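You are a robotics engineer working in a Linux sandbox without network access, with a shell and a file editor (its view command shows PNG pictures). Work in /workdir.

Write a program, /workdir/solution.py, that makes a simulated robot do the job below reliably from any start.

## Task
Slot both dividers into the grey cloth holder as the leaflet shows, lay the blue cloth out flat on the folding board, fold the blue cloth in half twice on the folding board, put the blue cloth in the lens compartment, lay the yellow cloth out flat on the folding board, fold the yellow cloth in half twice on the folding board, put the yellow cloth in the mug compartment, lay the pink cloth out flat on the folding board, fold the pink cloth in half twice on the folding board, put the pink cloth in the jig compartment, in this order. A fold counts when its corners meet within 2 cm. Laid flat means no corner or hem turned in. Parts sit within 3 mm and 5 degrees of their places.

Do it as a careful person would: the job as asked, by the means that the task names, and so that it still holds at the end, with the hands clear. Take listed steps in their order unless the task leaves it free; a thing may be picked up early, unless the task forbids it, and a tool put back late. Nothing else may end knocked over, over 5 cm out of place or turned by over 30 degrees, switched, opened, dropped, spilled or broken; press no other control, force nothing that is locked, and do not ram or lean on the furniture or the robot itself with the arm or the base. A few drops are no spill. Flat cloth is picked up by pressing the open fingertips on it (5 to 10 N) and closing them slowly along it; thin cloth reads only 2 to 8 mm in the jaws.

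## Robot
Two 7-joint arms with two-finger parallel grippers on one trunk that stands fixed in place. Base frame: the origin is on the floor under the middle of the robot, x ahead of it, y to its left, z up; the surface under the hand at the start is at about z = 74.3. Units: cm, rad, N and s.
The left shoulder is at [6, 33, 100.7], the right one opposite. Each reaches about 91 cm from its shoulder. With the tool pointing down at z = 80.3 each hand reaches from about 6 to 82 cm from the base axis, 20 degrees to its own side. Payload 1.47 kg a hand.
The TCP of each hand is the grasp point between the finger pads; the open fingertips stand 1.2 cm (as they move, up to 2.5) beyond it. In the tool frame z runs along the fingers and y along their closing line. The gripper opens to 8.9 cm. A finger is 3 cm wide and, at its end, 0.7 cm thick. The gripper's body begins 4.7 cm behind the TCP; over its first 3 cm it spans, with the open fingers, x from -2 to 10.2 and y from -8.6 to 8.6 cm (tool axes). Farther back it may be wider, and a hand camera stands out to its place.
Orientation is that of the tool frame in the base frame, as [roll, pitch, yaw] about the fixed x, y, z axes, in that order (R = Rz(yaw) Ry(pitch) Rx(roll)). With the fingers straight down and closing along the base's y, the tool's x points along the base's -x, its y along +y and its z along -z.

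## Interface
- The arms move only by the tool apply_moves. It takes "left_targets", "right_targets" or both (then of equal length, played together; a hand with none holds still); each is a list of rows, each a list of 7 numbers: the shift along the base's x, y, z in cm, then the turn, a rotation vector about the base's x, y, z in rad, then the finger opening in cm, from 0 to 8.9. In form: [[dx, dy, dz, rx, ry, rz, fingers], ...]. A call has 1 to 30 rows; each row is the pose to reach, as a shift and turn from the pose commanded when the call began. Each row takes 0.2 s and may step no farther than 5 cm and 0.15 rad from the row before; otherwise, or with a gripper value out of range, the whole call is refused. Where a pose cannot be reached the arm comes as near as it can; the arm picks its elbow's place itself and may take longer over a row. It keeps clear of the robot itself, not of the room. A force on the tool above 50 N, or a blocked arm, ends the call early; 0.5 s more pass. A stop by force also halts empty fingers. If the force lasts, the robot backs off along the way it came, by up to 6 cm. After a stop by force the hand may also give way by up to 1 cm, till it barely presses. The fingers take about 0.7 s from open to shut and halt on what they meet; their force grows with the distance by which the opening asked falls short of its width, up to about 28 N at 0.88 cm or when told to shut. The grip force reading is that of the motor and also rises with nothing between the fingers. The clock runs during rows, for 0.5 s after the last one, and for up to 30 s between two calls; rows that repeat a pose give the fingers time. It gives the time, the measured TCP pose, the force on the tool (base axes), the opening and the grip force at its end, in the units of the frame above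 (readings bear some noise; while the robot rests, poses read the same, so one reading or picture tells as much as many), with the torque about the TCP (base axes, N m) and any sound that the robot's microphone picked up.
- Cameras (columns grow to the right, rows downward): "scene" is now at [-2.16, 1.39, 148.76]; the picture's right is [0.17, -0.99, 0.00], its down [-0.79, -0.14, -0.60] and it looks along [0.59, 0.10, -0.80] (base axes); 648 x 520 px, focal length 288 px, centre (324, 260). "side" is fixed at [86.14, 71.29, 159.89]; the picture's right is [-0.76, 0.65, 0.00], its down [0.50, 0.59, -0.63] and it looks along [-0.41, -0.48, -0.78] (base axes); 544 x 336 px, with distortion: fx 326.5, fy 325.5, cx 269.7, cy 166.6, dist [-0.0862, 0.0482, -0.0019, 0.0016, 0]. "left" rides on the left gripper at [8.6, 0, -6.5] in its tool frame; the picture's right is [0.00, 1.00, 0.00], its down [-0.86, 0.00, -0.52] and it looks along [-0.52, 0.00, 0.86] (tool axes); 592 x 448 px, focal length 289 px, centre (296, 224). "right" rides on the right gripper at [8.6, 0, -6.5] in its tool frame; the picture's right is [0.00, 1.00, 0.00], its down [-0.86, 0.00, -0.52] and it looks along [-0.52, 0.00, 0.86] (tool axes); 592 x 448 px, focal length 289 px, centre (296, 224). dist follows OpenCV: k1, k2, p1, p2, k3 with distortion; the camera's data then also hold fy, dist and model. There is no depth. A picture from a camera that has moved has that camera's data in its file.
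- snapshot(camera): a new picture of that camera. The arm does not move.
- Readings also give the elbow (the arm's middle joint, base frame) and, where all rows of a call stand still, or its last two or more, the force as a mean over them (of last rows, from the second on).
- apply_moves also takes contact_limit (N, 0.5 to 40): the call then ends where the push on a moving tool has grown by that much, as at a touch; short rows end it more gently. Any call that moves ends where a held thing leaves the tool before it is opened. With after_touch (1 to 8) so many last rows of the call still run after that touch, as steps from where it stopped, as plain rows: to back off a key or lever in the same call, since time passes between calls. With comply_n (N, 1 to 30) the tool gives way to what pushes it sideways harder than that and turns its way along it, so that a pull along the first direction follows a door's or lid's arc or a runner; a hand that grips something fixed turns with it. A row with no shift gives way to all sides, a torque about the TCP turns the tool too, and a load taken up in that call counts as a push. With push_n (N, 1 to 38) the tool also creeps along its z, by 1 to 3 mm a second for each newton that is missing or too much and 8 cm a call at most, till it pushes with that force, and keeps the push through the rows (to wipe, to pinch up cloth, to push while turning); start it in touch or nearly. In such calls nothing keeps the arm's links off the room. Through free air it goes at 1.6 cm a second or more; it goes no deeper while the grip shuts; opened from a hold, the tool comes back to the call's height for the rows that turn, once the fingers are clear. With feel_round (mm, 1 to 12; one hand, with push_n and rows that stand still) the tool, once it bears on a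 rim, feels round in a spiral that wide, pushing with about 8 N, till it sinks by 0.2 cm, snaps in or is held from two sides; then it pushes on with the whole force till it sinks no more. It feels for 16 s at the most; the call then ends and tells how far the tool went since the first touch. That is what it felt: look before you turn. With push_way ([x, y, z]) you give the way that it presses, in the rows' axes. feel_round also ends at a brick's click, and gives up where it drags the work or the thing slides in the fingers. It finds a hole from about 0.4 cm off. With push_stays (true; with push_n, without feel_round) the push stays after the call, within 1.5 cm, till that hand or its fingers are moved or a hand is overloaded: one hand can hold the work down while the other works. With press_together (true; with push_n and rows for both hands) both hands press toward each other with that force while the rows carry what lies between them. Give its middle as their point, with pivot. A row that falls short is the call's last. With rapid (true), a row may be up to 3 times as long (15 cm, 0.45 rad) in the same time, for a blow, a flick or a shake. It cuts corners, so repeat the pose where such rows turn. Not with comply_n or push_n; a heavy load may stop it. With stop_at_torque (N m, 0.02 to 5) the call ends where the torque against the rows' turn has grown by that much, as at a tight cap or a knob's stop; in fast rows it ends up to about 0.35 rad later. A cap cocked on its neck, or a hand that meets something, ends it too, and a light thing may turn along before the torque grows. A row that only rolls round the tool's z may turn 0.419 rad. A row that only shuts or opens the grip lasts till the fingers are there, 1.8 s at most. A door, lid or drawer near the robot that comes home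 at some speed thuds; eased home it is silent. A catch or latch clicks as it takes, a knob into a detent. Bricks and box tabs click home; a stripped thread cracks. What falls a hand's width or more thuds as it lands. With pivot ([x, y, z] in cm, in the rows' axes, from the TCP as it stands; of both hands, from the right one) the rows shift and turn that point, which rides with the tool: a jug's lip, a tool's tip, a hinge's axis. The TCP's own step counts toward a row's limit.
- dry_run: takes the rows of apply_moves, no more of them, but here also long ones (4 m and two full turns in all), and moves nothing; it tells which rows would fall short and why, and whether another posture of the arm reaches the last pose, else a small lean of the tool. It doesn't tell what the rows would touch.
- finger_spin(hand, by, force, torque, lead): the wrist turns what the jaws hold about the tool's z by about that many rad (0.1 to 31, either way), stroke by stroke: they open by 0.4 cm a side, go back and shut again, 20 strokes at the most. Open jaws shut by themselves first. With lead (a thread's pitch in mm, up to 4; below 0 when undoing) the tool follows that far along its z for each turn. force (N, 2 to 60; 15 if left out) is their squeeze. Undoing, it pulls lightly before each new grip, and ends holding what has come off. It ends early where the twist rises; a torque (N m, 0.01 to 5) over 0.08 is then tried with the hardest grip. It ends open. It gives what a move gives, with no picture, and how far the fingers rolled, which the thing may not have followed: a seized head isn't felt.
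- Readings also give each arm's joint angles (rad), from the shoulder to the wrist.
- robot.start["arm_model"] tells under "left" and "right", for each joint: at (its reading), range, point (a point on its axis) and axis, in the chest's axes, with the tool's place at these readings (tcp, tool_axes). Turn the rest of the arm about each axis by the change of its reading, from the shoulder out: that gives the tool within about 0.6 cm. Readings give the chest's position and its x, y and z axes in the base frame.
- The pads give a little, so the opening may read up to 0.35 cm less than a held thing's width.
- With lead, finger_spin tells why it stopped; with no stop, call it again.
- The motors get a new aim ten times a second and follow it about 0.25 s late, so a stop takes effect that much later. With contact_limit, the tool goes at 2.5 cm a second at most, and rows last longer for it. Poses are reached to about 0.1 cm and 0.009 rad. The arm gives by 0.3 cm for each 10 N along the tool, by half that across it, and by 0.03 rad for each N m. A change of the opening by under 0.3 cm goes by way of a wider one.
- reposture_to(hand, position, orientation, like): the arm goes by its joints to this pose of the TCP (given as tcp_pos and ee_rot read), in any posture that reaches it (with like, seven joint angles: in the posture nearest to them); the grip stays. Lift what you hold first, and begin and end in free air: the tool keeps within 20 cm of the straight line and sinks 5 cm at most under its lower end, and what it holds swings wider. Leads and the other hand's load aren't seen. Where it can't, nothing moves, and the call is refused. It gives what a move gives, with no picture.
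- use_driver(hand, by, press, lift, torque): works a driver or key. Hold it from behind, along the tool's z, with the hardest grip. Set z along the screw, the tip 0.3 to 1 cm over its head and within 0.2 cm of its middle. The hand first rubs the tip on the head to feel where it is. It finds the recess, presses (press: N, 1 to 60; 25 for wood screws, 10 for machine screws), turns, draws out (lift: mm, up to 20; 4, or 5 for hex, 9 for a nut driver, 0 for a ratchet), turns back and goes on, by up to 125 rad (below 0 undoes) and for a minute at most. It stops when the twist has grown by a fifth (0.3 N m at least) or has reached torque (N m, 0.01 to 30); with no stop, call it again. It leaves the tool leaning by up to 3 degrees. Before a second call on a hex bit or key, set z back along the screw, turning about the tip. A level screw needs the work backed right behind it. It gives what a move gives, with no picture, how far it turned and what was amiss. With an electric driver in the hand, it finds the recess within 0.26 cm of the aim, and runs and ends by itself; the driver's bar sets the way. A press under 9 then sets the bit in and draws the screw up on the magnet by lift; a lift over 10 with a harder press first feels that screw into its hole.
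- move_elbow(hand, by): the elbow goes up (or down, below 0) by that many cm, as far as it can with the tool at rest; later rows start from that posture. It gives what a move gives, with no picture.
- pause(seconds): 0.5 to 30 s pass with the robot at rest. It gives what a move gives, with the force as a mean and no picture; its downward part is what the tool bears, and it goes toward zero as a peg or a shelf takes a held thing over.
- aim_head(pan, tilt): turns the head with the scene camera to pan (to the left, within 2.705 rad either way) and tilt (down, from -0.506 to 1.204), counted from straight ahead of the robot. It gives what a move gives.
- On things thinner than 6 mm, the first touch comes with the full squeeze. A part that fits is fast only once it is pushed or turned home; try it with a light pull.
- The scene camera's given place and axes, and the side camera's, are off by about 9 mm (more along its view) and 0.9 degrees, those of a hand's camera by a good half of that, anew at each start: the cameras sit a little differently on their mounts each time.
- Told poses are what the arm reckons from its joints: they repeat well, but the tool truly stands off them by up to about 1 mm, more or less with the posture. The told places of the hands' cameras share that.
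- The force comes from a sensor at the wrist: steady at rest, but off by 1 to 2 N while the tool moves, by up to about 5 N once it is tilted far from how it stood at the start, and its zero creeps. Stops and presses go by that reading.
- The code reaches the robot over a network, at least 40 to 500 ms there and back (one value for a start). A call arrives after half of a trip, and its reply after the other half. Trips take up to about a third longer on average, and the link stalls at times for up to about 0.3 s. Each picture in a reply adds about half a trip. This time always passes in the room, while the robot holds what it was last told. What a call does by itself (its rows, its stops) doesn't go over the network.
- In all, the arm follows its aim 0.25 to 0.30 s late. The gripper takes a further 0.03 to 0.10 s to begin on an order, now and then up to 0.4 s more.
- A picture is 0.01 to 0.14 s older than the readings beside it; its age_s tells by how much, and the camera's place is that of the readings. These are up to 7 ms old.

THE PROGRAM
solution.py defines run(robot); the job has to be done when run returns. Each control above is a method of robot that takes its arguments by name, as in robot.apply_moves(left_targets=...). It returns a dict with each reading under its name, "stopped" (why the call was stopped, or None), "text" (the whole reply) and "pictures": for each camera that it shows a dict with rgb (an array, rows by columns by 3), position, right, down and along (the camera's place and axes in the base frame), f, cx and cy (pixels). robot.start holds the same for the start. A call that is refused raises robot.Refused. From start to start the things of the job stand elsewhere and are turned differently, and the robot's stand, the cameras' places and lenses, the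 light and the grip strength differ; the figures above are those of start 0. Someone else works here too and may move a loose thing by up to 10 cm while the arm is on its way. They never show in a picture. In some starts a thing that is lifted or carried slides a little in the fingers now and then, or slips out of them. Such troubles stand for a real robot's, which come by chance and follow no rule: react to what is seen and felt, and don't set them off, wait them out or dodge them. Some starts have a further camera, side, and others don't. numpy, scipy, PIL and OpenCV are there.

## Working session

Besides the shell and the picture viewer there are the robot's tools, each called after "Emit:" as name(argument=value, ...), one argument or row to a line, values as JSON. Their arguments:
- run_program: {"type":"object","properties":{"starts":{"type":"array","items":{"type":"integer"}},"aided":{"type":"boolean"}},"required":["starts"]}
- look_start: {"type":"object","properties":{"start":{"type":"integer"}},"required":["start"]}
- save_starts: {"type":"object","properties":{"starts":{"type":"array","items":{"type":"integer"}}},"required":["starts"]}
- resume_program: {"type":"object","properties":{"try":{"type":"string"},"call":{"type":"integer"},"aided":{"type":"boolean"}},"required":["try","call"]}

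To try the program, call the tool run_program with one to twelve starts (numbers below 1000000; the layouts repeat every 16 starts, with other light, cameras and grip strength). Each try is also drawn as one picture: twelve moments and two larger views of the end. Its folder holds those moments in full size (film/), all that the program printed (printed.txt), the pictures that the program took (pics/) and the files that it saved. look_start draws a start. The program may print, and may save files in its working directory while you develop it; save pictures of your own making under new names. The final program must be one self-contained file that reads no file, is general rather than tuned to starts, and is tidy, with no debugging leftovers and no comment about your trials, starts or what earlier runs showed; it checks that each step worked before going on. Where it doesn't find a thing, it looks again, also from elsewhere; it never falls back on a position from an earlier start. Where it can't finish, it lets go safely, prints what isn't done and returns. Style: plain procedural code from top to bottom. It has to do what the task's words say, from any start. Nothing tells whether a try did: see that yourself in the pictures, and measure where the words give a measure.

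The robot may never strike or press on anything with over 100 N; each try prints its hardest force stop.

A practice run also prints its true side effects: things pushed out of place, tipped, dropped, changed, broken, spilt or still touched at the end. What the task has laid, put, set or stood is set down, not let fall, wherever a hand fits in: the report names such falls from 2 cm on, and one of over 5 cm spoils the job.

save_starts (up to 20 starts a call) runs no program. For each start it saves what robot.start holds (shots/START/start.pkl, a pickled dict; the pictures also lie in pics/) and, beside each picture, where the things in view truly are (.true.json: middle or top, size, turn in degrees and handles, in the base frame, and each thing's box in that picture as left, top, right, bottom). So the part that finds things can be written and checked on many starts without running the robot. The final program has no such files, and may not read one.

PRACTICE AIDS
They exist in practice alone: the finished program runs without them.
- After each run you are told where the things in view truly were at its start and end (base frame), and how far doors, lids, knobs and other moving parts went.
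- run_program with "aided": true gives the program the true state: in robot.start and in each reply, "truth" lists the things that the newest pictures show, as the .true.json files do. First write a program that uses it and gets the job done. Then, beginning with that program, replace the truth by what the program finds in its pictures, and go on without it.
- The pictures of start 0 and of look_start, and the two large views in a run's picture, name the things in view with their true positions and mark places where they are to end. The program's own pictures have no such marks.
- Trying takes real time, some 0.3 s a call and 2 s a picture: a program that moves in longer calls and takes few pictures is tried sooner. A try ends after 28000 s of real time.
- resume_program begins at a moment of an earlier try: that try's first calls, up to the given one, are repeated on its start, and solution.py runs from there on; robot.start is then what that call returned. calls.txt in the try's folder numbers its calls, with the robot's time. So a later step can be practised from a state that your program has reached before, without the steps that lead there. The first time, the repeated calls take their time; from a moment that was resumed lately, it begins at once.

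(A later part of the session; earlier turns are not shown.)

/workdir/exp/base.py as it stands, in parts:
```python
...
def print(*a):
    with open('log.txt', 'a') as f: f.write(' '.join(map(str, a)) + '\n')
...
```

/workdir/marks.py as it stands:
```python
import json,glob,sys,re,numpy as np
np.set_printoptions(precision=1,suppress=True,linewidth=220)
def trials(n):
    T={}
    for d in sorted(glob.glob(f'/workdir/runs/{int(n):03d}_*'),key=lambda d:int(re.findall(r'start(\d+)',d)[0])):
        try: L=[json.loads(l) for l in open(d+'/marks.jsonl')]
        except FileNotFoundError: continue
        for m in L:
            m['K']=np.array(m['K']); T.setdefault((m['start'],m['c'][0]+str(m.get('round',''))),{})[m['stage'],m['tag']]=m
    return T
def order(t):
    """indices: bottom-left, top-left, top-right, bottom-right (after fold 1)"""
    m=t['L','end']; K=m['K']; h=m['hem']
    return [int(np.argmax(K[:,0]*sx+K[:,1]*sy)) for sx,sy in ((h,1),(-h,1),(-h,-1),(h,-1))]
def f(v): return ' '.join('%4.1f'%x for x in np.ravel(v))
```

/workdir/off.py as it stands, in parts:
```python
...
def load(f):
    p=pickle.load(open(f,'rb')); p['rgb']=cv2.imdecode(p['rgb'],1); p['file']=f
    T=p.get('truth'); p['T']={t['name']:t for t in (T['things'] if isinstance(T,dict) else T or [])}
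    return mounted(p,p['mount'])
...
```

```bash
cd /workdir; cat src/50_cloth.py
```

```text
# ---------------------------------------------------------------- finding and gripping cloth

V = {"wipe": 8, "trail": 0.8, "again": 1, "force": 3, "share3": 0.7, "pivot": 0.2, "pat3": 1}  #D


def on_board(job, xy):
    """Board coordinates of a point or of points."""
    return (np.asarray(xy)[..., :2] - job["board"][:2]) @ np.column_stack(
        [heading(job["board"][3]), heading(job["board"][3] + np.pi / 2)])


def board_point(job, x, y):
    return from_frame(job["board"], [x, y, 0])[:2]


def holder_gap(job, xy):
    """How far a point lies outside the holder."""
    return np.abs(into_frame(job["holder"], [*xy[:2], 0])[:2]).max() - HOLDER / 2


def ground(job, xy):
    """The height of the board or the table at a point."""
    return job["board"][2] if np.abs(on_board(job, xy)).max() < BOARD / 2 + 1 else job["table"]


def nearer_hand(job, xy):
    """The hand on whose side of the board a point lies; on the board, the one that reaches it better."""
    aside = on_board(job, xy)[1]
    if abs(aside) > BOARD / 2:
        return "left" if aside > 0 else "right"
    return min(HANDS, key=lambda h: abs(np.linalg.norm(xy[:2] - job["shoulder"][h][:2]) - 47))


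def seen_whole(view, outline, z):
    """True if neither the picture's border nor the open fingers cut the outline."""
    pixels = project(view, np.column_stack([outline, np.full(len(outline), z)]))
    aside, low = ((pixels - [view["cx"], view["cy"]]) / view["f"]).T
    return in_picture(view, pixels, 4).all() and not np.any((low > 0.13) & (np.abs(aside) > 0.3))


def find_cloth(job, colour, place=None, height=46.0, above=0.2):
    """The cloth's outline, from a close look at where it should be, or else wherever it is."""
    z = job["board"][2] + above

    def finder(view):
        return cloth_outline(view, colour, z)

    for _ in range(5):
        if place is None:
            park(job)
            outline = head_search(job, finder)
            if outline is None:
                outline = hand_search(job, finder, from_frame(job["board"], SEARCH_PLACES))
            if outline is None:
                break
        else:
            hand = nearer_hand(job, place)
            park(job, [OTHER[hand]])
            view = look_at(job, hand, [*place, z], height)
            untwist(job, hand)
            outline = finder(view)
            if outline is not None and seen_whole(view, outline, z):
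                others = (cloth_outline(view, other, z) for other in LABELS if other != colour)
                job["others"] = [other for other in others if other is not None]
                return outline
            height = min(height + 6, 58)
        place = None if outline is None else (outline.min(axis=0) + outline.max(axis=0)) / 2
    raise Unfinished("it is not to be seen")


def still_there(job, hand, colour, outline):
    """True if the cloth round the waiting hand lies as the outline says."""
    view = look(job, hand)
    q = job["pose"][hand]
    middle = q[:2] + heading(q[3])
    points = level_grid(middle - 6, middle + 6, job["board"][2] + 0.4, 1)
    share, seen = resample(view, cloth_share(view, colour), points)
    seen &= project(view, points)[..., 1] < view["cy"] + 0.1 * view["f"]
    depths = np.array([depth_in(outline, point) for point in points[seen]])
    return np.sum(((share[seen] > 0.5) != (depths > 0)) & (np.abs(depths) > 1.0)) < 5


def leaning_along(job, hand, q):
    """The pose, leaning as far as the arm needs, but so that both fingertips stay at one height."""
    way = heading(q[3]) * np.sign(np.cos(q[3] - azimuth(job, hand, q)))
    leant = [changed(q, lean=q[4:6] + lean * way) for lean in np.arange(0, 0.3, 0.03)]
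    return next((p for p in leant if stretch(job, hand, p) < ARM_LENGTH - 1.2), None)


def reaching(job, hand, q):
    leant = leaning_along(job, hand, q)
    return within_reach(job, hand, q) if leant is None else leant


def work_fingers(job, hand, openings, drift, force):
    """Go through these openings while pressing down; the hand shifts by the drift for each cm that they grow."""
    rows = [[*(w - job["opening"][hand]) * np.append(drift, 0), 0, 0, 0, w] for w in openings]
    send(job, {hand: rows}, push_n=force, push_way=DOWN)


def holds_cloth(job, hands):
    return all(0.02 < job["reply"][h + "_opening"] < 2.2 for h in hands)


def hover(job, grips):
    """Bring the open hands over their grips."""
    return move(job, {h: reaching(job, h, changed(q, by=(0, 0, 10))) for h, q in grips.items()}, hold=1)


def pinch(job, hand, grip, drift):
    """Press the open fingers on the cloth and shut them. True if they then hold some."""
    above = 4.5 if holder_gap(job, grip) > 2 else 8
    if not move(job, {hand: changed(reaching(job, hand, grip), by=(0, 0, above))}):
        return False
    touch_down(job, hand, grip[2] - 1.0, step=0.4)
    work_fingers(job, hand, [grip[6]] * 3 + list(np.arange(grip[6] - 0.5, -0.1, -0.5)), drift, 5.5)
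    return holds_cloth(job, [hand])


def holding_pose(job, hand, xy, z, yaw, lean):
    """The shut pose whose lowest point is at this height."""
    q = reaching(job, hand, pose(xy, z, yaw, lean))
    return changed(q, by=(0, 0, np.abs(tool_axes(q)[2, :2]) @ (FINGER / 2, 0.7)))


def let_cloth_go(job, hands, opening=4.5):
    """Open the fingers just clear of what is under them and take the hands up."""
    rise(job, hands, job["board"][2] + 0.8)
    move(job, {h: changed(commanded(job, h), opening=max(opening, job["opening"][h])) for h in hands}, hold=3)
    clear_cloth(job, hands)


def clear_cloth(job, hands):
    rise(job, hands, job["board"][2] + 5, step=1.5)
    rise(job, hands, job["board"][2] + 11)


def slide(job, ways):
    """Press the fingertips on the cloth at their first poses and slide it along through the others."""
    ways = {h: [reaching(job, h, q) for q in way] for h, way in ways.items()}
    park(job, [h for h in HANDS if h not in ways])
    if hover(job, {h: way[0] for h, way in ways.items()}) and move(
            job, {h: changed(way[0], by=(0, 0, 2.5)) for h, way in ways.items()}):
        for hand, way in ways.items():
            touch_down(job, hand, way[0][2] - 1.8, force=4, step=0.4)
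        ways = {h: [changed(q, z=job["pose"][h][2]) for q in way[:1] * 3 + way] for h, way in ways.items()}
        move(job, ways, step=1.0, turn=0.1, hold=1, push_n=6, push_way=DOWN)
    clear_cloth(job, ways)


def shove(job, point, along, goal, turn):
    """Slide and turn the cloth under one hand, with its open fingertips one behind the other along a direction."""
    hand = nearer_hand(job, goal)
    yaw = wrapped(along + np.pi / 2, azimuth(job, hand, goal) - turn / 2, np.pi)
    first = pose(point, job["board"][2], yaw, opening=8.5)
    slide(job, {hand: [first, changed(first, xy=goal, yaw=yaw + turn)]})


def room_on(job, outline, direction):
    """How far one can go from the middle of the cloth while staying well on it and on the board."""
    middle = middle_of(outline)
    return next(r for r in np.arange(0, BOARD, 0.5) if depth_in(outline, middle + r * direction) < 2.5
                or np.abs(on_board(job, middle + r * direction)).max() > BOARD / 2 - 1.5)


def swivel(job, outline, turn):
    """Turn the cloth and bring it to the middle of the board, under both hands if there is room for them."""
    centre, parts = job["board"][:2], int(abs(turn) / 1.9) + 1
    turn /= parts
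    for _ in range(parts):
        middle = middle_of(outline)
        yaws = job["board"][3] - turn / 2 + (0.95 - abs(turn) / 2) * np.linspace(-1, 1, 7)
        yaw = max(yaws, key=lambda a: sum(room_on(job, outline, outer_side(h, a)) for h in HANDS))
        room = {h: min(room_on(job, outline, outer_side(h, yaw)), 12) for h in HANDS}
        if sum(room.values()) < HANDS_APART + 2:
            shove(job, middle, yaw + np.pi / 2, centre, turn)
        else:
            slide(job, {h: [pose(middle + t * (centre - middle) + room[h] * outer_side(h, yaw + t * turn),
                                 job["board"][2], yaw + t * turn) for t in np.linspace(0, 1, 13)] for h in HANDS})
        outline = centre + (outline - middle) @ np.array([heading(turn), heading(turn + np.pi / 2)])


# ---------------------------------------------------------------- laying a cloth out

def grab(job, hand, outline, point, depth):
    """Pinch a crumpled cloth some way inside a point of its outline. True if it is held."""
    inward = bearing(middle_of(outline) - point)
    xy = point + depth * heading(inward)
    grip = pose(xy, ground(job, xy), wrapped(inward + np.pi / 2, azimuth(job, hand, xy), np.pi), opening=5.0)
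    park(job, [OTHER[hand]])
    if hover(job, {hand: grip}) and pinch(job, hand, grip, (0, 0)):
        return True
    let_cloth_go(job, [hand])
    return False


def drag(job, hand, way, turn):
    """Pull the held cloth along points (x, y, height) of the board, turning the hand, and let it go."""
    yaws = job["pose"][hand][3] + turn * np.minimum(np.linspace(0, 1.5, len(way)), 1)
    points = from_frame(job["board"], way)
    if move(job, {hand: [reaching(job, hand, pose(p, p[2], yaw)) for p, yaw in zip(points, yaws)]}, step=2.2):
        move(job, {hand: changed(commanded(job, hand), opening=4, by=unit(points[-1] - points[-2])[:2])}, hold=2)
    let_cloth_go(job, [hand])


def apart_from_others(job, point):
    """How far a point is from the other cloths, including what may be hidden of them."""
    return min((-depth_in(cv2.convexHull(o.astype(np.float32)), point) for o in job["others"]), default=99.0)


def leading_point(job, outline, towards, attempt):
    """A point of the outline by which to pull the cloth that way: a corner if there is one, away from other cloths."""
    middle = middle_of(outline)
    choice = [(c["place"], c["flaw"]) for c in corners_of(outline)] + [(point, 1.7) for point in outline[::25]]
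    costs = [flaw - 2.5 * unit(point - middle) @ unit(towards) + max(9 - apart_from_others(job, point), 0) / 2
             for point, flaw in choice]
    return choice[np.argsort(costs)[attempt // 2 % 3]][0]


def fetch_cloth(job, outline, attempt):
    """Drag a cloth from the table on to the board, which also pulls it open."""
    middle = middle_of(outline)
    hand = nearer_hand(job, middle)
    side = SIDE[hand]
    point = leading_point(job, outline, heading(job["board"][3] - side * 2.0), attempt)
    if grab(job, hand, outline, point, 2.0 + 1.5 * (attempt % 2)):
        x, y = on_board(job, job["pose"][hand])
        way = [(x, y - side, 1.2), (min(x, 6), min(y * side - 3, 18) * side, 1.2), (7, 10 * side, 1.2),
               (7, 4 * side, 1.2), (-1, -5 * side, 1.2), (-8, -12 * side, 1.1)]
        drag(job, hand, way, wrapped(job["board"][3] - side * 2.36 - bearing(point - middle)))


def pull_open(job, outline, attempt):
    """Draw a corner of a bunched cloth out as far as the board allows, having made room for that."""
    middle = middle_of(outline)
    point = leading_point(job, outline, heading(2.4 * attempt), 0)
    way = on_board(job, point) - on_board(job, middle)
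    end = 12 * way / np.abs(way).max()
    shift = board_point(job, *-0.45 * end) - middle
    shove(job, middle, bearing(point - middle), middle + shift, 0)
    hand = nearer_hand(job, job["board"])
    if grab(job, hand, outline + shift, point + shift, 2.0):
        start = on_board(job, job["pose"][hand])
        drag(job, hand, [(*start, 3), (*(start + end) / 2, 6), (*end, 1.2)], 0)


def wall_gap(job, xy):
    """How far a point is from the holder's walls and dividers."""
    local = np.abs(into_frame(job["holder"], [*xy, 0])[:2])
    return max(holder_gap(job, xy), min(*local, *HOLDER / 2 - local))


def shake_out(job, outline, height):
    """Lift a folded cloth by its top layer, so that it falls open, and lay it on the board towards the robot."""
    middle = middle_of(outline)
    choice = [middle + share * (point - middle) for point in outline[::40] for share in (0, 0.3, 0.6)]
    xy = max(choice, key=lambda p: min(wall_gap(job, p), 6) + min(depth_in(outline, p), 2.5) + 0.01 * on_board(job, p)[0]
             - 0.01 * abs(on_board(job, p)[1] - on_board(job, middle)[1]))
    hand = nearer_hand(job, xy)
    yaw = max(job["holder"][3] + np.array([0, np.pi / 2]),
              key=lambda a: min(wall_gap(job, xy + 3 * outer_side(h, a)) for h in HANDS))
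    grip = pose(xy, ground(job, xy), wrapped(yaw, azimuth(job, hand, xy), np.pi), opening=4.5)
    park(job, [OTHER[hand]])
    if hover(job, {hand: grip}) and pinch(job, hand, grip, (0, 0)):
        x, y = on_board(job, xy)
        top = [(x - 2, y, height * 0.7), (x - 8, y, height)] if height < HANG else [(x, y, height + 5), (10, 0, height + 5), (10, 0, height - 3)]
        drag(job, hand, top + [(-13, 0, 1.5)], 0)
    else:
        let_cloth_go(job, [hand])


def hem_grips(job, ends):
    """Both hands' grips at the ends of a hem, and how far apart they are once shut.

    The fingers close along the hem, or aslant as far as it takes to keep the hands apart."""
    span, inward = np.linalg.norm(ends[1] - ends[0]), bearing(ends[1] - ends[0]) + np.pi / 2
    along = np.clip((span - HANDS_APART) / 2, INSET, BITE)
    across = np.sqrt(BITE ** 2 + INSET ** 2 - along ** 2)
    slant = np.pi / 2 * (BITE - along) / (BITE - INSET)
    grips = {}
    for hand, corner in zip(("right", "left"), ends):
        yaw = wrapped(inward + np.pi, job["board"][3]) + SIDE[hand] * slant
        xy = corner + across * heading(inward) + along * heading(inward + SIDE[hand] * np.pi / 2)
        grips[hand] = pose(xy + 2 * outer_side(hand, yaw), ground(job, xy), yaw, opening=4.0)
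    return grips, span - 2 * along


def outer_side(hand, yaw):
    """The direction from the inner finger to the outer one, of a hand that holds a hem."""
    return heading(yaw + SIDE[hand] * np.pi / 2)


def take_hem(job, colour, outline, grips):
    """Pinch the cloth with each hand, the inner finger staying put. Unless both hold it, it is let go."""
    if not (hover(job, grips) and all(still_there(job, h, colour, outline) for h in HANDS)):
        return False
    for hand, grip in grips.items():
        for _ in range(2):
            if pinch(job, hand, grip, outer_side(hand, grip[3]) / 2):
                break
            rise(job, [hand], grip[2] + 5.5)
    if holds_cloth(job, HANDS):
        mark(job, colour, "pinched")
        return True
    let_cloth_go(job, HANDS)
    return False


def draw_out(job, apart, course):
    """Lift the hem that the hands hold, set it square across the board and take it along a course of (x, height)."""
    outward = np.mean([job["pose"][h][3] for h in HANDS])
    ways = {}
    for hand in HANDS:
        q = job["pose"][hand]
        points = from_frame(job["board"], [(x, SIDE[hand] * apart / 2, z) for x, z in course])
        way = [changed(q, by=-6 * heading(outward), z=job["board"][2] + 12)]
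        way += [pose(p, p[2], q[3] + job["board"][3] - outward) for p in points]
        ways[hand] = [reaching(job, hand, p) for p in way]
    if not move(job, ways, step=2.2):
        move(job, {h: ways[h][-1:] for h in HANDS}, step=2.2)


def pull_pleat(job, hand, first):
    """Open the fingers on the cloth, the inner one staying put, and ease off so that it doesn't snap back."""
    openings = [first] * 3 + list(np.arange(first, 4.65, 0.35)) + [4.6, 4.2]
    work_fingers(job, hand, openings, outer_side(hand, job["pose"][hand][3]) / 2, V["force"])


def lay_hem(job, middle, yaw, apart, height):
    """Set the pinches down with their flaps trailing outward. In turn one hand pins the cloth, the other flattens it."""
    course = (0, 1.5, 2.5, 1.5), (0, 0.3, 1.4, 0.7), (V["trail"], 0, 0.5, 0.4), (0, 0, 0.35, 0.4)
    for inward, back, above, step in course:
        places = {h: middle + (apart / 2 - inward) * outer_side(h, yaw) - back * heading(yaw) for h in HANDS}
        yaws = {h: job["pose"][h][3] + yaw - np.mean([job["pose"][g][3] for g in HANDS]) for h in HANDS}
        move(job, {h: holding_pose(job, h, places[h], job["board"][2] + height + above, yaws[h],
                                   -0.03 * outer_side(h, yaws[h])) for h in HANDS}, step=step)
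    mark(job, DBG["colour"], "held")  #D
    for hand in HANDS:
        touch_down(job, hand, job["table"] - 0.3)
    for hand in HANDS:
        set_fingers(job, [OTHER[hand]], job["opening"][OTHER[hand]], 3, push_n=9, push_way=DOWN, push_stays=True)
        pull_pleat(job, hand, 0.7)
        mark(job, DBG["colour"], "pull " + hand)  #D
        if height and V["again"]:
            lifted = changed(job["pose"][hand], by=(0, 0, 1.6))
            closer = changed(lifted, by=-0.8 * outer_side(hand, lifted[3]), opening=2.6)
            move(job, {hand: [lifted, lifted, closer, closer, changed(closer, by=(0, 0, -1.3))]}, step=0.8)
            touch_down(job, hand, job["table"] - 0.3, force=2)
            pull_pleat(job, hand, 2.6)
    mark(job, DBG["colour"], "open")  #D
    clear_cloth(job, HANDS)


def spread(job, apart):
    """Let the held cloth hang, wipe its lower end up over the table's edge and draw it out flat over the board."""
    front, end = job["front"], CLOTH / 2 - 3
    draw_out(job, apart, [(-6, HANG + 5), (front + 0.5, HANG + 4), (front + 0.5, HANG - V["wipe"]), (front + 7, HANG - V["wipe"]),
                          (front + 13, HANG - 6), (end - 5, 6)])
    lay_hem(job, board_point(job, end, 0), job["board"][3], apart, 0)


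def turn_to_far_side(job, edge):
    """The turn of the cloth that would make this edge its far one."""
    return wrapped(job["board"][3] + np.pi / 2 - bearing(edge["ends"][1] - edge["ends"][0]))


def in_both_hands_reach(job, edge):
    corners = on_board(job, edge["ends"])
    return (abs(turn_to_far_side(job, edge)) < 0.75 and np.abs(corners[:, 0]).max() < BOARD / 2 + 1
            and min(apart_from_others(job, corner) for corner in edge["ends"]) > 2
            and min(holder_gap(job, corner) for corner in edge["ends"]) > 3)


def lay_out(job, colour, place):
    """Work on the cloth till it lies flat and square on the board. Its outline then."""
    spreads, turned = 0, False
    for attempt in range(20):
        outline = find_cloth(job, colour, place)
        place, middle, flat = job["board"][:2], middle_of(outline), lies_flat(outline)
        favour = 3 if flat else 0.7 if turned else (0.2, 0.1, -1)[min(spreads, 2)]
        edge = min(edges_of(outline), default=None,
                   key=lambda e: e["flaw"] + 0.05 * abs(turn_to_far_side(job, e)) - favour * in_both_hands_reach(job, e))
        turned = False
        if np.abs(on_board(job, middle)).max() > BOARD / 2 and holder_gap(job, middle) > 2:
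            mark(job, colour, "fetch")  #D
            fetch_cloth(job, outline, attempt)
        elif holder_gap(job, middle) <= 2 or lies_double(outline) and attempt % 4 != 3:
            mark(job, colour, "unfold")  #D
            shake_out(job, outline, HANG + 3)
        elif edge is None:
            mark(job, colour, "pull")  #D
            pull_open(job, outline, attempt)
        elif not in_both_hands_reach(job, edge) or flat and np.abs(on_board(job, outline)).max() > BOARD / 2:
            mark(job, colour, "turn%.1f" % turn_to_far_side(job, edge))  #D
            swivel(job, outline, turn_to_far_side(job, edge))
            spreads, turned = 0, True
        elif flat:
            mark(job, colour, "end")  #D
            return outline
        else:
            mark(job, colour, "spread")  #D
            grips, apart = hem_grips(job, edge["ends"])
            if take_hem(job, colour, outline, grips):
                spread(job, apart + edge["length"] - edge["span"] - 0.4)
            spreads += 1
    raise Unfinished("it would not lie flat")
```

```bash
cd /workdir; cat exp/dbg.py exp/c3.py exp/e19.py; cat exp/known.py | cut -c1-220 | tail -30; cat st.py; cat ed.py
```

```text
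import time, pickle, builtins
def log(*a):
    with open("log.txt", "a") as f: f.write(" ".join(map(str, a)) + "\n")
def rnd(a, n=2): return np.round(np.asarray(a, float), n).tolist()
DBG = {"n": 0, "truth": None, "calls": 0}
_send = send
def send(job, rows, **options):
    import inspect
    t = time.time()
    r = _send(job, rows, **options)
    DBG["truth"] = r.get("truth") or DBG["truth"]; DBG["calls"] += 1
    who = ">".join([f.function for f in inspect.stack(0)[1:5] if f.function not in ("move", "g", "<module>", "_run_code", "_run_module_as_main")][:2][::-1])
    s = f"  #{DBG['calls']} [{who}] t={r['time']}"
    for h in rows:
        s += f" | {h[0]} {rnd(job['pose'][h][:6])} F={r[h+'_wrist_force']} o={r[h+'_opening']} g={r[h+'_grasp_force']}"
        if DBG.get("joints"): s += f" T={r[h+'_ft_torque']} j={rnd(r[h+'_joint angles'])}"
    extra = [l[:170] for l in r["text"].split("\n") if not l.startswith(("time", "stops so far", "left_", "right_", "chest", "head pan", "left joints", "right joints"))]
    extra = ["TOUCH" if "changed by as much as was asked" in e else "!! " + e for e in extra]
    log(s, *extra)
    if DBG.get('show'): show(DBG['show'])
    return r
_photo = photo
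def photo(job, camera):
    r = job["robot"].snapshot(camera=camera); DBG["calls"] += 1
    p = dict(r["pictures"][camera], camera=camera)
    DBG["truth"] = r.get("truth") or DBG["truth"]
    DBG["n"] += 1
    p["id"] = DBG["n"]
    d = dict(p, truth=r.get("truth"), mount={h: m.copy() for h, m in job["mount"].items()}, pose={h: q.copy() for h, q in job["pose"].items()}, tag=DBG.get("tag"),
             known={k: job[k] for k in ("board", "holder", "shoulder", "tint") if k in job})
    d["rgb"] = cv2.imencode(".png", p["rgb"])[1]
    pickle.dump(d, open(f"p{DBG['n']:03d}.pkl", "wb"))
    log(f"  #{DBG['calls']} photo p{DBG['n']:03d} {camera} {DBG.get('tag')}")
    return p
def truth(name):
    T = DBG["truth"]
    for t in (T["things"] if isinstance(T, dict) else T or []):
        if t["name"] == name: return t
def show(name):
    t = truth(name)
    log("   TRUTH", name, None if t is None else {k: t[k] for k in t if k not in ("name", "box", "size")})
def short(r):
    if isinstance(r, np.ndarray): return rnd(r) if r.size < 20 else r.shape
    if isinstance(r, (float, np.floating)): return round(float(r), 2)
    if isinstance(r, np.bool_): return bool(r)
    if isinstance(r, (tuple, list)): return [short(x) for x in r[:6]]
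    if isinstance(r, dict): return "view" if "rgb" in r else "job" if "robot" in r else {k: short(x) for k, x in r.items()}
    return r
def traced(*names):
    for name in names:
        def wrap(f, name):
            def g(*a, **k):
                old = DBG.get("tag"); DBG["tag"] = name
                try: r = f(*a, **k)
                finally: DBG["tag"] = old
                log("@" + name, *[x for x in a if isinstance(x, str)], "->", str(short(r)).replace(",", "").replace("'", "")[:300]); return r
            return g
        globals()[name] = wrap(globals()[name], name)
def layout():
    return int(np.argmin(np.linalg.norm(np.array([[50.0, 13.5, 42.8, 45.5], [50.0, -1.5, 42.3, 26.6], [40.0, -21.5, 33.3, 11.3], [50.0, 13.5, 42.8, 45.9], [45.0, -6.5, 35.3, 20.9], [45.0, 3.5, 35.7, 30.3], [50.0, 3.5, 42.0, 37.3], [45.0, -1.5, 37.6, 30.0], [45.0, 3.5, 39.4, 35.0], [45.0, 3.5, 37.0, 34.0], [45.0, 3.5, 38.0, 36.1], [45.0, 3.5, 36.4, 34.9], [50.0, 13.5, 40.8, 45.5], [40.0, -31.5, 34.0, 3.1], [50.0, 8.5, 44.8, 41.0], [55.0, 3.5, 50.0, 34.2]]) - (truth("folding board")["top"][:2] + truth("blue cloth")["centre"][:2]), axis=1)))
import os, json
START = int(os.getcwd().split("start")[-1].split("_")[0]) if "start" in os.getcwd() else 0
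def mark(job, c, tag):
    t = truth(c + " cloth")
    if t is None: return
    with open("marks.jsonl", "a") as f:
        f.write(json.dumps(dict(start=START, c=c, round=DBG.get("round", 0), call=DBG["calls"], pic=DBG["n"], stage=DBG.get("stage"), tag=tag, K=rnd(np.array(t["own_corners"]) - job["board"][:3]), open=t["lies_open"], top=round(t["top_z"] - 74.3, 1),
            hands={h: rnd(job["pose"][h][:3] - job["board"][:3]) + [job["reply"][h + "_opening"]] for h in HANDS}, V=V, t=job["reply"]["time"])) + "\n")
def snap(job, hands, tag):
    old = DBG.get("tag"); DBG["tag"] = "z " + tag
    for h in hands: photo(job, h)
    DBG["tag"] = old
def stage(name, c):
    DBG["stage"] = name; DBG["colour"] = c; DBG["tag"] = name + " " + c
def closeup(job, hand, c, xy, tag):
    old = DBG.get("tag"); DBG["tag"] = "c " + tag + " " + c
    look_at(job, hand, [*xy, job["board"][2]], 19)
    DBG["tag"] = old
def corners(c): return np.array(truth(c + " cloth")["own_corners"])[:, :2]
def variants(job, colour, n):
    if job["reply"]["time"] > 1250: raise Unfinished("time")
    r = np.random.RandomState(START * 100 + 10 * list(LABELS).index(colour) + n); pick = lambda *xs: xs[r.randint(len(xs))]
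    V.update(trail=pick(0, 0.8, 0.8), again=pick(0, 1), force=pick(2.5, 3.5), share3=pick(0.65, 0.75), pivot=pick(0, 0.3), pat3=1)
    DBG["joints"] = 1
_find_cloth = find_cloth
def find_cloth(job, *a):
    if job["reply"]["time"] > 1400: raise Unfinished("time")
    return _find_cloth(job, *a)
KNOWN = {0: {'mount': {'left': [0.686728893037338, 0.2852685420144246, 0.31852363857296506, -0.011061793020575555, -0.006466524819119706, -0.0005466859512868856], 'right': [-0.1793128363145419, -0.2838646952596092, 0.232
def resumed(robot):
    job = connect(robot); k = KNOWN[START]
    job["mount"] = {h: np.array(m) for h, m in k["mount"].items()}
    job["board"], job["holder"] = np.array(k["board"]), np.array(k["holder"])
    job["table"] = job["board"][2] - BOARD_THICK; job["level"] = k["level"]; job["front"] = k["front"]; job["others"] = []
    return job
from marks import *
D=lambda K,n=2:np.linalg.norm((K[:,None]-K[None])[...,:n],axis=2).max()
def rounds(n):
    for d in sorted(glob.glob(f'/workdir/runs/{int(n):03d}_*'),key=lambda d:int(d.split('start')[-1])):
        try: A=[json.loads(l) for l in open(d+'/marks.jsonl')]
        except FileNotFoundError: continue
        for m in A: m['K']=np.array(m['K'])
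        for c in ('blue','yellow','pink'):
            for r in range(20):
                L=[m for m in A if m['c']==c and m['round']==r]
                if L: yield '%3d%s%d'%(L[0]['start'],c[0],r),L,{(m['stage'],m['tag']):m for m in L}
def idx(t):
    K=t['L','end']['K']; return [int(np.argmax(K[:,0]*sx+K[:,1]*sy)) for sx,sy in ((-1,1),(1,1),(1,-1),(-1,-1))]
if __name__=='__main__':
  for name,L,t in rounds(sys.argv[1]):
    acts=''.join(m['tag'][0]+('%d'%min(99,100*m['open']) if len(sys.argv)>2 else '') for m in L if m['stage']=='L' and re.match('fetch|pull$|turn|spread|unfold|comb|over',m['tag']))
    s=name+' %-6s'%acts
    if ('L','end') in t: s+=' %.2f'%t['L','end']['open']; i=idx(t)
    if ('F1','end') in t:
        K=t['F1','end']['K'][i]; s+=' F1 %s |%s z%.1f'%(f((K[1]-K[0])[:2]),f((K[2]-K[3])[:2]),K[:,2].max())
    elif ('F1','servo') in t: V=t['F1','servo']['V']; s+=' abort %s %s'%(f(V['seen_left']),f(V['seen_right']))
    if ('F2','end') in t:
        K=t['F2','end']['K'][i]; s+=' F2 %s z%.1f D %.1f'%(f((K[3]-K[0])[:2]),K[:,2].max(),D(K))
    if ('S','end') in t: K=t['S','end']['K']; s+=' S %.1f (%.1f)'%(D(K),D(K,3))
    print(s,'@%d'%L[-1]['t'])
import re,glob
def sub(name, new):
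    for path in glob.glob('/workdir/src/*.py'):
        s=open(path).read()
        m=re.search(r'^def '+name+r'\(.*?(?=^def |^# -----|\Z)', s, re.S|re.M)
        if m:
            open(path,'w').write(s[:m.start()]+(new.strip('\n')+'\n\n\n' if new.strip() else '')+s[m.end():]); return
    raise KeyError(name)
def rep(old, new):
    hits=[p for p in glob.glob('/workdir/src/*.py') for _ in range(open(p).read().count(old))]
    assert len(hits)==1,(old,hits)
    s=open(hits[0]).read(); open(hits[0],'w').write(s.replace(old,new))
```

```bash
cd /workdir; ls runs/042_start1 | grep -v '^p[0-9]'; python3 - <<'E'
import pickle,glob
f=sorted(glob.glob('runs/042_start1/p*.pkl'))[-1]
d=pickle.load(open(f,'rb'))
T=d['truth']
for t in (T['things'] if isinstance(T,dict) else T):
    if 'cloth' in t['name']: print(t)
E
python3 st.py 42 v; grep -v '^  #' runs/042_start7/log.txt | head; grep -n 'pressed_home\|insert_div' runs/042_start7/log.txt | cut -c1-200 | head -40
```

```text
calls.txt
film
film.png
log.txt
marks.jsonl
pics
printed.txt
solution.py
{'name': 'blue cloth', 'centre': [44.6, -30.4, 75.0], 'corners': [[38.2, -24.3, 75.1], [37.2, -36.5, 74.5], [51.4, -36.4, 75.2], [50.5, -23.6, 74.9]], 'top_z': 77.1, 'own_corners': [[38.4, -24.4, 75.5], [38.5, -25.3, 75.0], [39.4, -24.7, 75.0], [38.2, -24.3, 75.1]], 'lies_open': 0.28}
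{'name': 'yellow cloth', 'centre': [44.4, -47.8, 75.0], 'corners': [[37.9, -41.7, 74.5], [38.3, -54.5, 74.5], [50.3, -54.2, 75.7], [50.3, -41.3, 74.8]], 'top_z': 76.7, 'own_corners': [[37.9, -41.7, 74.5], [39.0, -41.0, 75.5], [38.1, -42.0, 75.1], [38.1, -42.3, 74.9]], 'lies_open': 0.26}
{'name': 'pink cloth', 'centre': [62.4, -29.5, 74.9], 'corners': [[55.2, -35.1, 75.0], [68.6, -36.6, 74.5], [69.4, -23.6, 74.8], [56.7, -22.4, 75.2]], 'top_z': 76.8, 'own_corners': [[55.2, -35.1, 75.0], [56.4, -35.7, 75.0], [56.3, -35.2, 74.9], [56.1, -35.0, 74.5]], 'lies_open': 0.28}
  0b0 f47s65s86 1.00 F1 -0.9  0.4 |-0.3  0.8 z0.5 F2 -0.8  0.1 z1.9 D 1.5 S 2.5 (2.6) @488
  0y0 f32s56 0.98 F1 -0.4 -0.3 |-0.7  0.3 z0.9 F2 -0.3  0.0 z0.6 D 3.1 @770
  0y1 u28u32t49s55s62t64s65t71s72t81s82s94t95t94s93s92 @1429
  1b0 f53t93s98 0.99 F1  0.1 -0.5 |-0.6  1.2 z0.9 F2  0.3 -0.4 z1.1 D 1.1 S 1.3 (1.3) @469
  1y0 f32s59s63t89s91 0.99 F1 -0.4 -0.3 |-0.1  0.2 z0.7 F2 -0.8  0.0 z1.0 D 0.8 S 1.6 (1.7) @877
  1p0 f99t91s92 1.00 abort  5.4  9.9  6.7 -13.4 @1051
  1p1        1.00 F1 -0.1  0.1 |-0.5  0.5 z1.2 F2  0.4 -0.5 z0.9 D 0.8 S 1.3 (1.3) @1240
  2b0 f44s67t73s75t95s98 0.99 F1 -0.5  0.9 |-0.2  1.1 z1.2 F2  0.6 -0.2 z1.0 D 0.9 S 1.0 (1.2) @615
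  2y0 f32s63 1.00 F1 -0.2  0.9 |-0.2  1.4 z0.6 F2  0.8  0.2 z0.4 D 1.1 S 1.1 (1.1) @907
  2p0 f99t92s92 1.00 abort  1.7 11.7  5.6 -13.7 @1073
  2p1        1.00 abort  5.1  9.4  7.3 -12.5 @1139
  2p2        1.00 abort  1.9 12.1  6.5 -13.3 @1206
  2p3        1.00 abort  1.8 11.9  6.2 -13.5 @1270
  3b0 f50s89 0.99 F1 -0.3 -0.1 | 0.0  0.5 z0.5 F2 -0.9 -0.1 z1.0 D 0.9 S 1.2 (1.3) @461
  3y0 f33t59s59s68t78s79t91s90 0.98 F1  0.7 -0.6 |-1.4  0.0 z0.5 F2 -0.9 -0.8 z1.3 D 3.0 S 2.7 (2.8) @979
  3p0 f53t83s83 1.00 F1  0.2 -0.7 |-0.2  1.1 z0.9 F2 -0.3 -0.5 z1.4 D 0.7 S 1.0 (1.3) @1267
  4b0 f50t94s96s97 0.98 F1  0.2 -1.6 |-1.0 -0.5 z1.0 @592
  4b1 u51t44s43t70s84t81s87s86t89s89t82s89s90t89s89 0.96 F1 -2.9 -1.2 | 0.2  0.8 z0.6 F2 -0.3  0.8 z1.4 D 3.1 @1402
  6b0 f50t87s93s98 0.99 F1  0.6  0.5 |-0.9  0.2 z0.9 F2  0.4 -1.0 z0.7 D 1.6 S 1.9 (1.9) @589
  6y0 f32s60s94t98s99 1.00 F1 -0.2 -0.3 | 0.3  0.4 z0.5 @900
  6y1 s27t27s28s31s31t32t33s33s34s34 @1430
  8b0 f47s97 1.00 F1 -0.3 -0.5 |-0.3 -0.2 z0.7 F2 -1.2  0.2 z0.6 D 1.3 S 1.6 (1.6) @471
  8y0 f33s54 0.97 F1 -0.1  0.1 |-0.5  5.3 z0.3 @616
  8y1 s28s30t32s33s37t37s38t40s38s40t39s37t37s39s39t39s41 @1444
 10b0 f52t68s69 1.00 F1 -0.3  0.4 | 0.6  1.0 z0.8 F2  0.2  0.9 z1.1 D 0.9 S 1.4 (1.6) @577
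 10y0 f31t76s84t80s81s88t87s88t97s98 0.99 abort  2.6  9.9  3.5 -10.0 @1138
 10y1        0.99 abort  4.4  9.8  4.4 -10.2 @1215
 10y2        0.98 abort  4.3  9.8  4.2 -10.2 @1291
 11b0 f52t97s98 0.99 abort  5.4 12.0  1.8 -12.9 @333
 11b1        1.00 F1 -0.4 -0.6 |-0.6 -0.2 z1.2 F2 -1.0  0.1 z0.6 D 1.0 S 5.3 (8.2) @525
 11b2 u27t28s31t37s37s39t39s39t63s64t64s67t64s66s73t70s72t94 0.94 abort  3.8 11.5  3.0 -11.2 @1321
 13b0 f52t75s76t77s79 0.99 F1 -0.8  0.2 |-0.2  0.6 z0.8 F2 -7.1  5.8 z0.9 D 9.2 @577
 13b1 u27t34s34s35t28s30s55t61s65s77t82s82s77t78s79s77t77 @1381
 15b0 f49t92s94 1.00 F1 -0.6  1.0 |-0.3  0.9 z0.8 F2  1.1 -0.1 z0.7 D 1.1 S 1.5 (1.5) @464
 15y0 f34s70s68t72s76s67t71s74s86 0.97 F1 -1.8 -0.9 | 1.2 -0.9 z1.0 F2 -2.7  1.0 z1.6 D 2.9 @1005
 15y1 u28t31s31t31t33t34s34s28t30s35t48s50 @1430
@FAIL it would not go into its slots
44:  #44 [slot_divider>insert_divider] t=90.4 | r [47.37, -42.0, 83.23, 1.57, -0.0, 0.11] F=[-0.3, 0.3, -1.0] o=0.4 g=25.7
45:  #45 [slot_divider>insert_divider] t=92.6 | r [47.37, -42.0, 81.02, 1.57, -0.0, 0.11] F=[0.3, 0.3, -0.9] o=0.4 g=26.0
46:  #46 [slot_divider>insert_divider] t=95.1 | r [47.32, -42.32, 81.05, 1.57, 0.0, 0.11] F=[0.3, 1.2, -0.2] o=0.4 g=25.4 TOUCH
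47:  #47 [slot_divider>insert_divider] t=97.8 | r [47.45, -42.17, 79.4, 1.57, -0.0, -0.0] F=[0.0, 3.4, 0.1] o=0.4 g=26.3
48:  #48 [slot_divider>insert_divider] t=100.9 | r [47.45, -42.18, 76.14, 1.57, -0.0, 0.0] F=[-1.4, 3.8, 5.3] o=0.4 g=26.0
54:  #54 [pressed_home>rise] t=110.3 | r [34.14, -38.56, 96.26, 0.0, 0.5, 0.01] F=[-0.1, 0.1, 0.0] o=8.88 g=0.0
55:  #55 [sits_in_slots>pressed_home] t=112.6 | r [47.48, -51.41, 79.91, 0.0, -0.0, 0.0] F=[0.1, 0.2, -0.5] o=0.0 g=22.7
56:  #56 [pressed_home>touch_down] t=115.0 | r [47.5, -51.39, 78.8, 0.0, -0.0, 0.0] F=[-0.1, 0.4, -0.4] o=0.0 g=22.9 TOUCH
57:  #57 [pressed_home>rise] t=116.1 | r [47.41, -51.33, 84.74, 0.0, -0.0, 0.0] F=[-0.4, 0.1, -0.6] o=0.0 g=22.7
58:  #58 [sits_in_slots>pressed_home] t=118.6 | r [47.34, -25.33, 80.03, 0.01, -0.0, -0.0] F=[-0.1, 0.2, 0.0] o=0.0 g=23.2
59:  #59 [pressed_home>touch_down] t=121.0 | r [47.32, -25.4, 78.8, 0.01, 0.0, -0.0] F=[-0.4, -0.1, -0.2] o=0.0 g=23.1 TOUCH
60:  #60 [pressed_home>rise] t=122.1 | r [47.24, -25.38, 84.77, 0.01, 0.0, -0.0] F=[0.2, 0.4, 0.1] o=0.0 g=23.0
70:  #70 [slot_divider>insert_divider] t=145.0 | r [43.89, -38.54, 83.27, 0.0, 0.11, -0.0] F=[-0.1, 0.3, -0.7] o=0.4 g=25.6
71:  #71 [slot_divider>insert_divider] t=147.2 | r [43.89, -38.54, 81.08, 0.0, 0.11, 0.0] F=[-0.1, 0.6, -0.4] o=0.4 g=26.2
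72:  #72 [slot_divider>insert_divider] t=149.2 | r [43.7, -38.53, 81.1, -0.0, 0.11, -0.0] F=[1.4, 0.9, -0.7] o=0.4 g=25.8 TOUCH
73:  #73 [slot_divider>insert_divider] t=151.9 | r [43.86, -38.52, 79.42, -0.0, 0.0, 0.0] F=[2.9, 0.0, -1.2] o=0.4 g=26.3
74:  #74 [slot_divider>insert_divider] t=155.1 | r [43.9, -38.51, 76.34, -0.0, -0.0, -0.0] F=[0.2, 0.2, 1.1] o=0.4 g=26.0 TOUCH
80:  #80 [pressed_home>rise] t=164.2 | r [47.37, -25.18, 96.39, -1.57, 0.0, -0.5] F=[-0.5, 0.2, -0.3] o=8.88 g=0.1
81:  #81 [sits_in_slots>pressed_home] t=166.5 | r [34.43, -38.54, 79.97, -1.57, -0.01, 0.0] F=[-0.1, 0.3, -0.8] o=0.0 g=22.8
82:  #82 [pressed_home>touch_down] t=168.7 | r [34.44, -38.52, 78.91, -1.57, -0.0, -0.0] F=[-0.4, 0.1, 1.1] o=0.0 g=23.0 TOUCH
83:  #83 [pressed_home>rise] t=169.8 | r [34.45, -38.55, 84.79, -1.57, 0.0, 0.0] F=[0.0, 0.5, 0.1] o=0.0 g=22.8
84:  #84 [sits_in_slots>pressed_home] t=172.3 | r [60.45, -38.53, 79.93, -1.57, -0.0, -0.0] F=[0.1, 0.3, -0.2] o=0.0 g=22.4
85:  #85 [pressed_home>touch_down] t=174.6 | r [60.57, -38.45, 79.02, -1.57, -0.0, -0.0] F=[0.2, 0.2, 0.0] o=0.0 g=23.0 TOUCH
86:  #86 [pressed_home>rise] t=175.7 | r [60.51, -38.4, 84.74, -1.56, 0.0, -0.0] F=[0.1, 0.4, -0.5] o=0.0 g=22.4
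97:  #97 [slot_divider>insert_divider] t=199.6 | r [43.91, -38.57, 83.26, -0.0, 0.11, -0.0] F=[-0.1, 0.3, -0.9] o=0.4 g=25.7
98:  #98 [slot_divider>insert_divider] t=201.7 | r [43.88, -38.52, 81.05, -0.0, 0.11, -0.0] F=[-0.1, 0.9, -1.1] o=0.4 g=25.8
99:  #99 [slot_divider>insert_divider] t=203.9 | r [43.69, -38.52, 81.02, -0.0, 0.11, -0.0] F=[0.9, 0.4, -1.4] o=0.4 g=25.7 TOUCH
100:  #100 [slot_divider>insert_divider] t=206.6 | r [43.82, -38.52, 79.59, 0.0, 0.0, 0.01] F=[3.8, 1.1, 1.0] o=0.4 g=25.9
101:  #101 [slot_divider>insert_divider] t=209.7 | r [43.86, -38.52, 76.12, 0.0, 0.0, 0.01] F=[-1.9, 2.4, 8.6] o=0.4 g=25.4
107:  #107 [pressed_home>rise] t=219.1 | r [47.34, -25.19, 96.36, -1.57, 0.0, -0.5] F=[-0.1, 0.4, 0.0] o=8.83 g=0.0
108:  #108 [sits_in_slots>pressed_home] t=221.4 | r [34.37, -38.55, 80.0, -1.57, 0.0, 0.0] F=[0.8, 0.0, -0.2] o=0.0 g=22.5
109:  #109 [pressed_home>touch_down] t=223.5 | r [34.46, -38.57, 78.88, -1.57, 0.0, 0.0] F=[0.1, 0.3, 0.0] o=0.0 g=22.5 TOUCH
110:  #110 [pressed_home>rise] t=224.8 | r [34.4, -38.56, 84.79, -1.56, 0.0, 0.0] F=[0.1, 0.3, -0.1] o=0.0 g=22.5
111:  #111 [sits_in_slots>pressed_home] t=227.3 | r [60.46, -38.4, 79.99, -1.56, -0.0, 0.0] F=[0.0, -0.7, -0.2] o=0.0 g=22.6
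112:  #112 [pressed_home>touch_down] t=229.5 | r [60.5, -38.37, 79.01, -1.56, -0.0, 0.0] F=[-0.4, 0.1, 0.4] o=0.0 g=22.6 TOUCH
113:  #113 [pressed_home>rise] t=230.6 | r [60.47, -38.31, 84.81, -1.56, -0.0, 0.0] F=[0.2, 0.8, 0.0] o=0.0 g=23.1
123:  #123 [slot_divider>insert_divider] t=251.1 | r [43.86, -38.68, 83.24, 0.02, 0.11, -0.0] F=[0.1, 0.3, -0.8] o=0.4 g=25.6
124:  #124 [slot_divider>insert_divider] t=253.2 | r [43.88, -38.58, 81.2, 0.02, 0.1, -0.0] F=[0.8, 0.6, 2.4] o=0.4 g=26.0
140:  #140 [slot_divider>insert_divider] t=293.3 | r [43.93, -38.49, 83.22, -0.01, 0.11, -0.01] F=[0.0, 0.5, -0.8] o=0.4 g=26.0
141:  #141 [slot_divider>insert_divider] t=295.4 | r [43.88, -38.52, 81.03, -0.02, 0.11, -0.0] F=[-0.4, -0.8, -1.0] o=0.4 g=25.6
```

```bash
cd /workdir; cp -r src src_042; cp solution.py exp/sol042.py; cat > solution.py <<'E'
import time, os
def run(robot):
    open("a.txt","w").write("x")
    t=os.stat("a.txt").st_mtime
    for i in range(6): robot.snapshot(camera="left")
    open("b.txt","w").write("x")
    print(t, os.stat("b.txt").st_mtime)
    raise RuntimeError("timing test only")
E
```

```text
(no output)
```

Emit:
run_program(
  starts=[0],
)

```text
start 0: the program crashed; ended at 1 s after 6 calls; force stops 0; side effects: none; picture: runs/043_start0/film.png
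truly, at the start (base frame, cm): green divider middle [69.0, 13.5, 76.6], turned -90.0 degrees; orange divider middle [73.0, 13.5, 76.6], turned -90.0 degrees; blue cloth middle [42.8, 45.5, 75.4], its own corners [[47.9, 37.5, 75.8], [54.5, 53.0, 74.2], [35.3, 55.5, 74.1], [33.3, 38.0, 74.4]], 47% lying open; folding board top [50.0, 13.5, 74.3], turned 90.0 degrees; lens compartment top [43.9, -14.9, 74.4], turned 90.0 degrees; yellow cloth middle [54.8, 43.5, 75.5], its own corners [[49.5, 34.4, 74.1], [58.7, 34.6, 74.1], [60.0, 50.8, 74.1], [49.6, 49.2, 74.1]], 31% lying open; mug compartment top [43.9, -32.1, 74.4], turned 90.0 degrees; pink cloth middle [71.1, 47.4, 75.2], its own corners [[81.6, 38.5, 74.7], [78.9, 58.6, 74.1], [64.4, 56.0, 74.1], [61.1, 38.3, 74.1]], 51% lying open; jig compartment top [61.1, -14.9, 74.4], turned 90.0 degrees
truly, at the end (base frame, cm): green divider middle [69.0, 13.5, 76.6], turned -90.0 degrees; orange divider middle [73.0, 13.5, 76.6], turned -90.0 degrees; blue cloth middle [42.8, 45.5, 75.4], its own corners [[47.9, 37.5, 75.8], [54.5, 53.0, 74.2], [35.3, 55.5, 74.1], [33.3, 38.0, 74.4]], 47% lying open; folding board top [50.0, 13.5, 74.3], turned 90.0 degrees; lens compartment top [43.9, -14.9, 74.4], turned 90.0 degrees; yellow cloth middle [54.8, 43.5, 75.5], its own corners [[49.5, 34.4, 74.1], [58.7, 34.6, 74.1], [60.0, 50.8, 74.1], [49.6, 49.2, 74.1]], 31% lying open; mug compartment top [43.9, -32.1, 74.4], turned 90.0 degrees; pink cloth middle [71.1, 47.4, 75.2], its own corners [[81.6, 38.5, 74.7], [78.9, 58.6, 74.1], [64.4, 56.0, 74.1], [61.1, 38.3, 74.1]], 51% lying open; jig compartment top [61.1, -14.9, 74.4], turned 90.0 degrees
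1798067519.8356407 1798067523.0276284
Traceback (most recent call last):
  File "solution.py", line 8, in run
    raise RuntimeError("timing test only")
RuntimeError: timing test only
```

Emit:
run_program(
  starts=[1],
)

```text
start 1: the program crashed; ended at 1 s after 6 calls; force stops 0; side effects: none; picture: runs/044_start1/film.png
truly, at the start (base frame, cm): green divider middle [69.0, -1.5, 76.6], turned -90.0 degrees; orange divider middle [77.2, 0.7, 76.2], turned -89.0 degrees; blue cloth middle [42.3, 26.6, 75.4], its own corners [[49.4, 18.3, 74.1], [53.6, 33.0, 77.0], [33.2, 36.2, 74.1], [31.7, 15.2, 74.2]], 53% lying open; folding board top [50.0, -1.5, 74.3], turned 90.0 degrees; lens compartment top [43.9, -29.9, 74.4], turned 90.0 degrees; yellow cloth middle [54.8, 28.6, 75.5], its own corners [[49.1, 19.6, 74.1], [58.7, 19.6, 74.1], [60.0, 35.8, 74.1], [49.7, 34.2, 74.1]], 31% lying open; mug compartment top [43.9, -47.1, 74.4], turned 90.0 degrees; pink cloth middle [73.4, 33.4, 74.1], its own corners [[85.0, 18.2, 74.1], [88.5, 44.0, 74.2], [62.5, 47.7, 74.1], [59.8, 22.5, 76.7]], 100% lying open; jig compartment top [61.1, -29.9, 74.4], turned 90.0 degrees
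truly, at the end (base frame, cm): green divider middle [69.0, -1.5, 76.6], turned -90.0 degrees; orange divider middle [77.2, 0.7, 76.2], turned -89.0 degrees; blue cloth middle [42.3, 26.6, 75.4], its own corners [[49.4, 18.3, 74.1], [53.6, 33.0, 77.0], [33.2, 36.2, 74.1], [31.7, 15.2, 74.2]], 53% lying open; folding board top [50.0, -1.5, 74.3], turned 90.0 degrees; lens compartment top [43.9, -29.9, 74.4], turned 90.0 degrees; yellow cloth middle [54.8, 28.6, 75.5], its own corners [[49.1, 19.6, 74.1], [58.7, 19.6, 74.1], [60.0, 35.8, 74.1], [49.7, 34.2, 74.1]], 31% lying open; mug compartment top [43.9, -47.1, 74.4], turned 90.0 degrees; pink cloth middle [73.4, 33.4, 74.1], its own corners [[85.0, 18.2, 74.1], [88.5, 44.0, 74.2], [62.5, 47.7, 74.1], [59.8, 22.5, 76.7]], 100% lying open; jig compartment top [61.1, -29.9, 74.4], turned 90.0 degrees
1798067564.7951596 1798067568.2064319
Traceback (most recent call last):
  File "solution.py", line 8, in run
    raise RuntimeError("timing test only")
RuntimeError: timing test only
```

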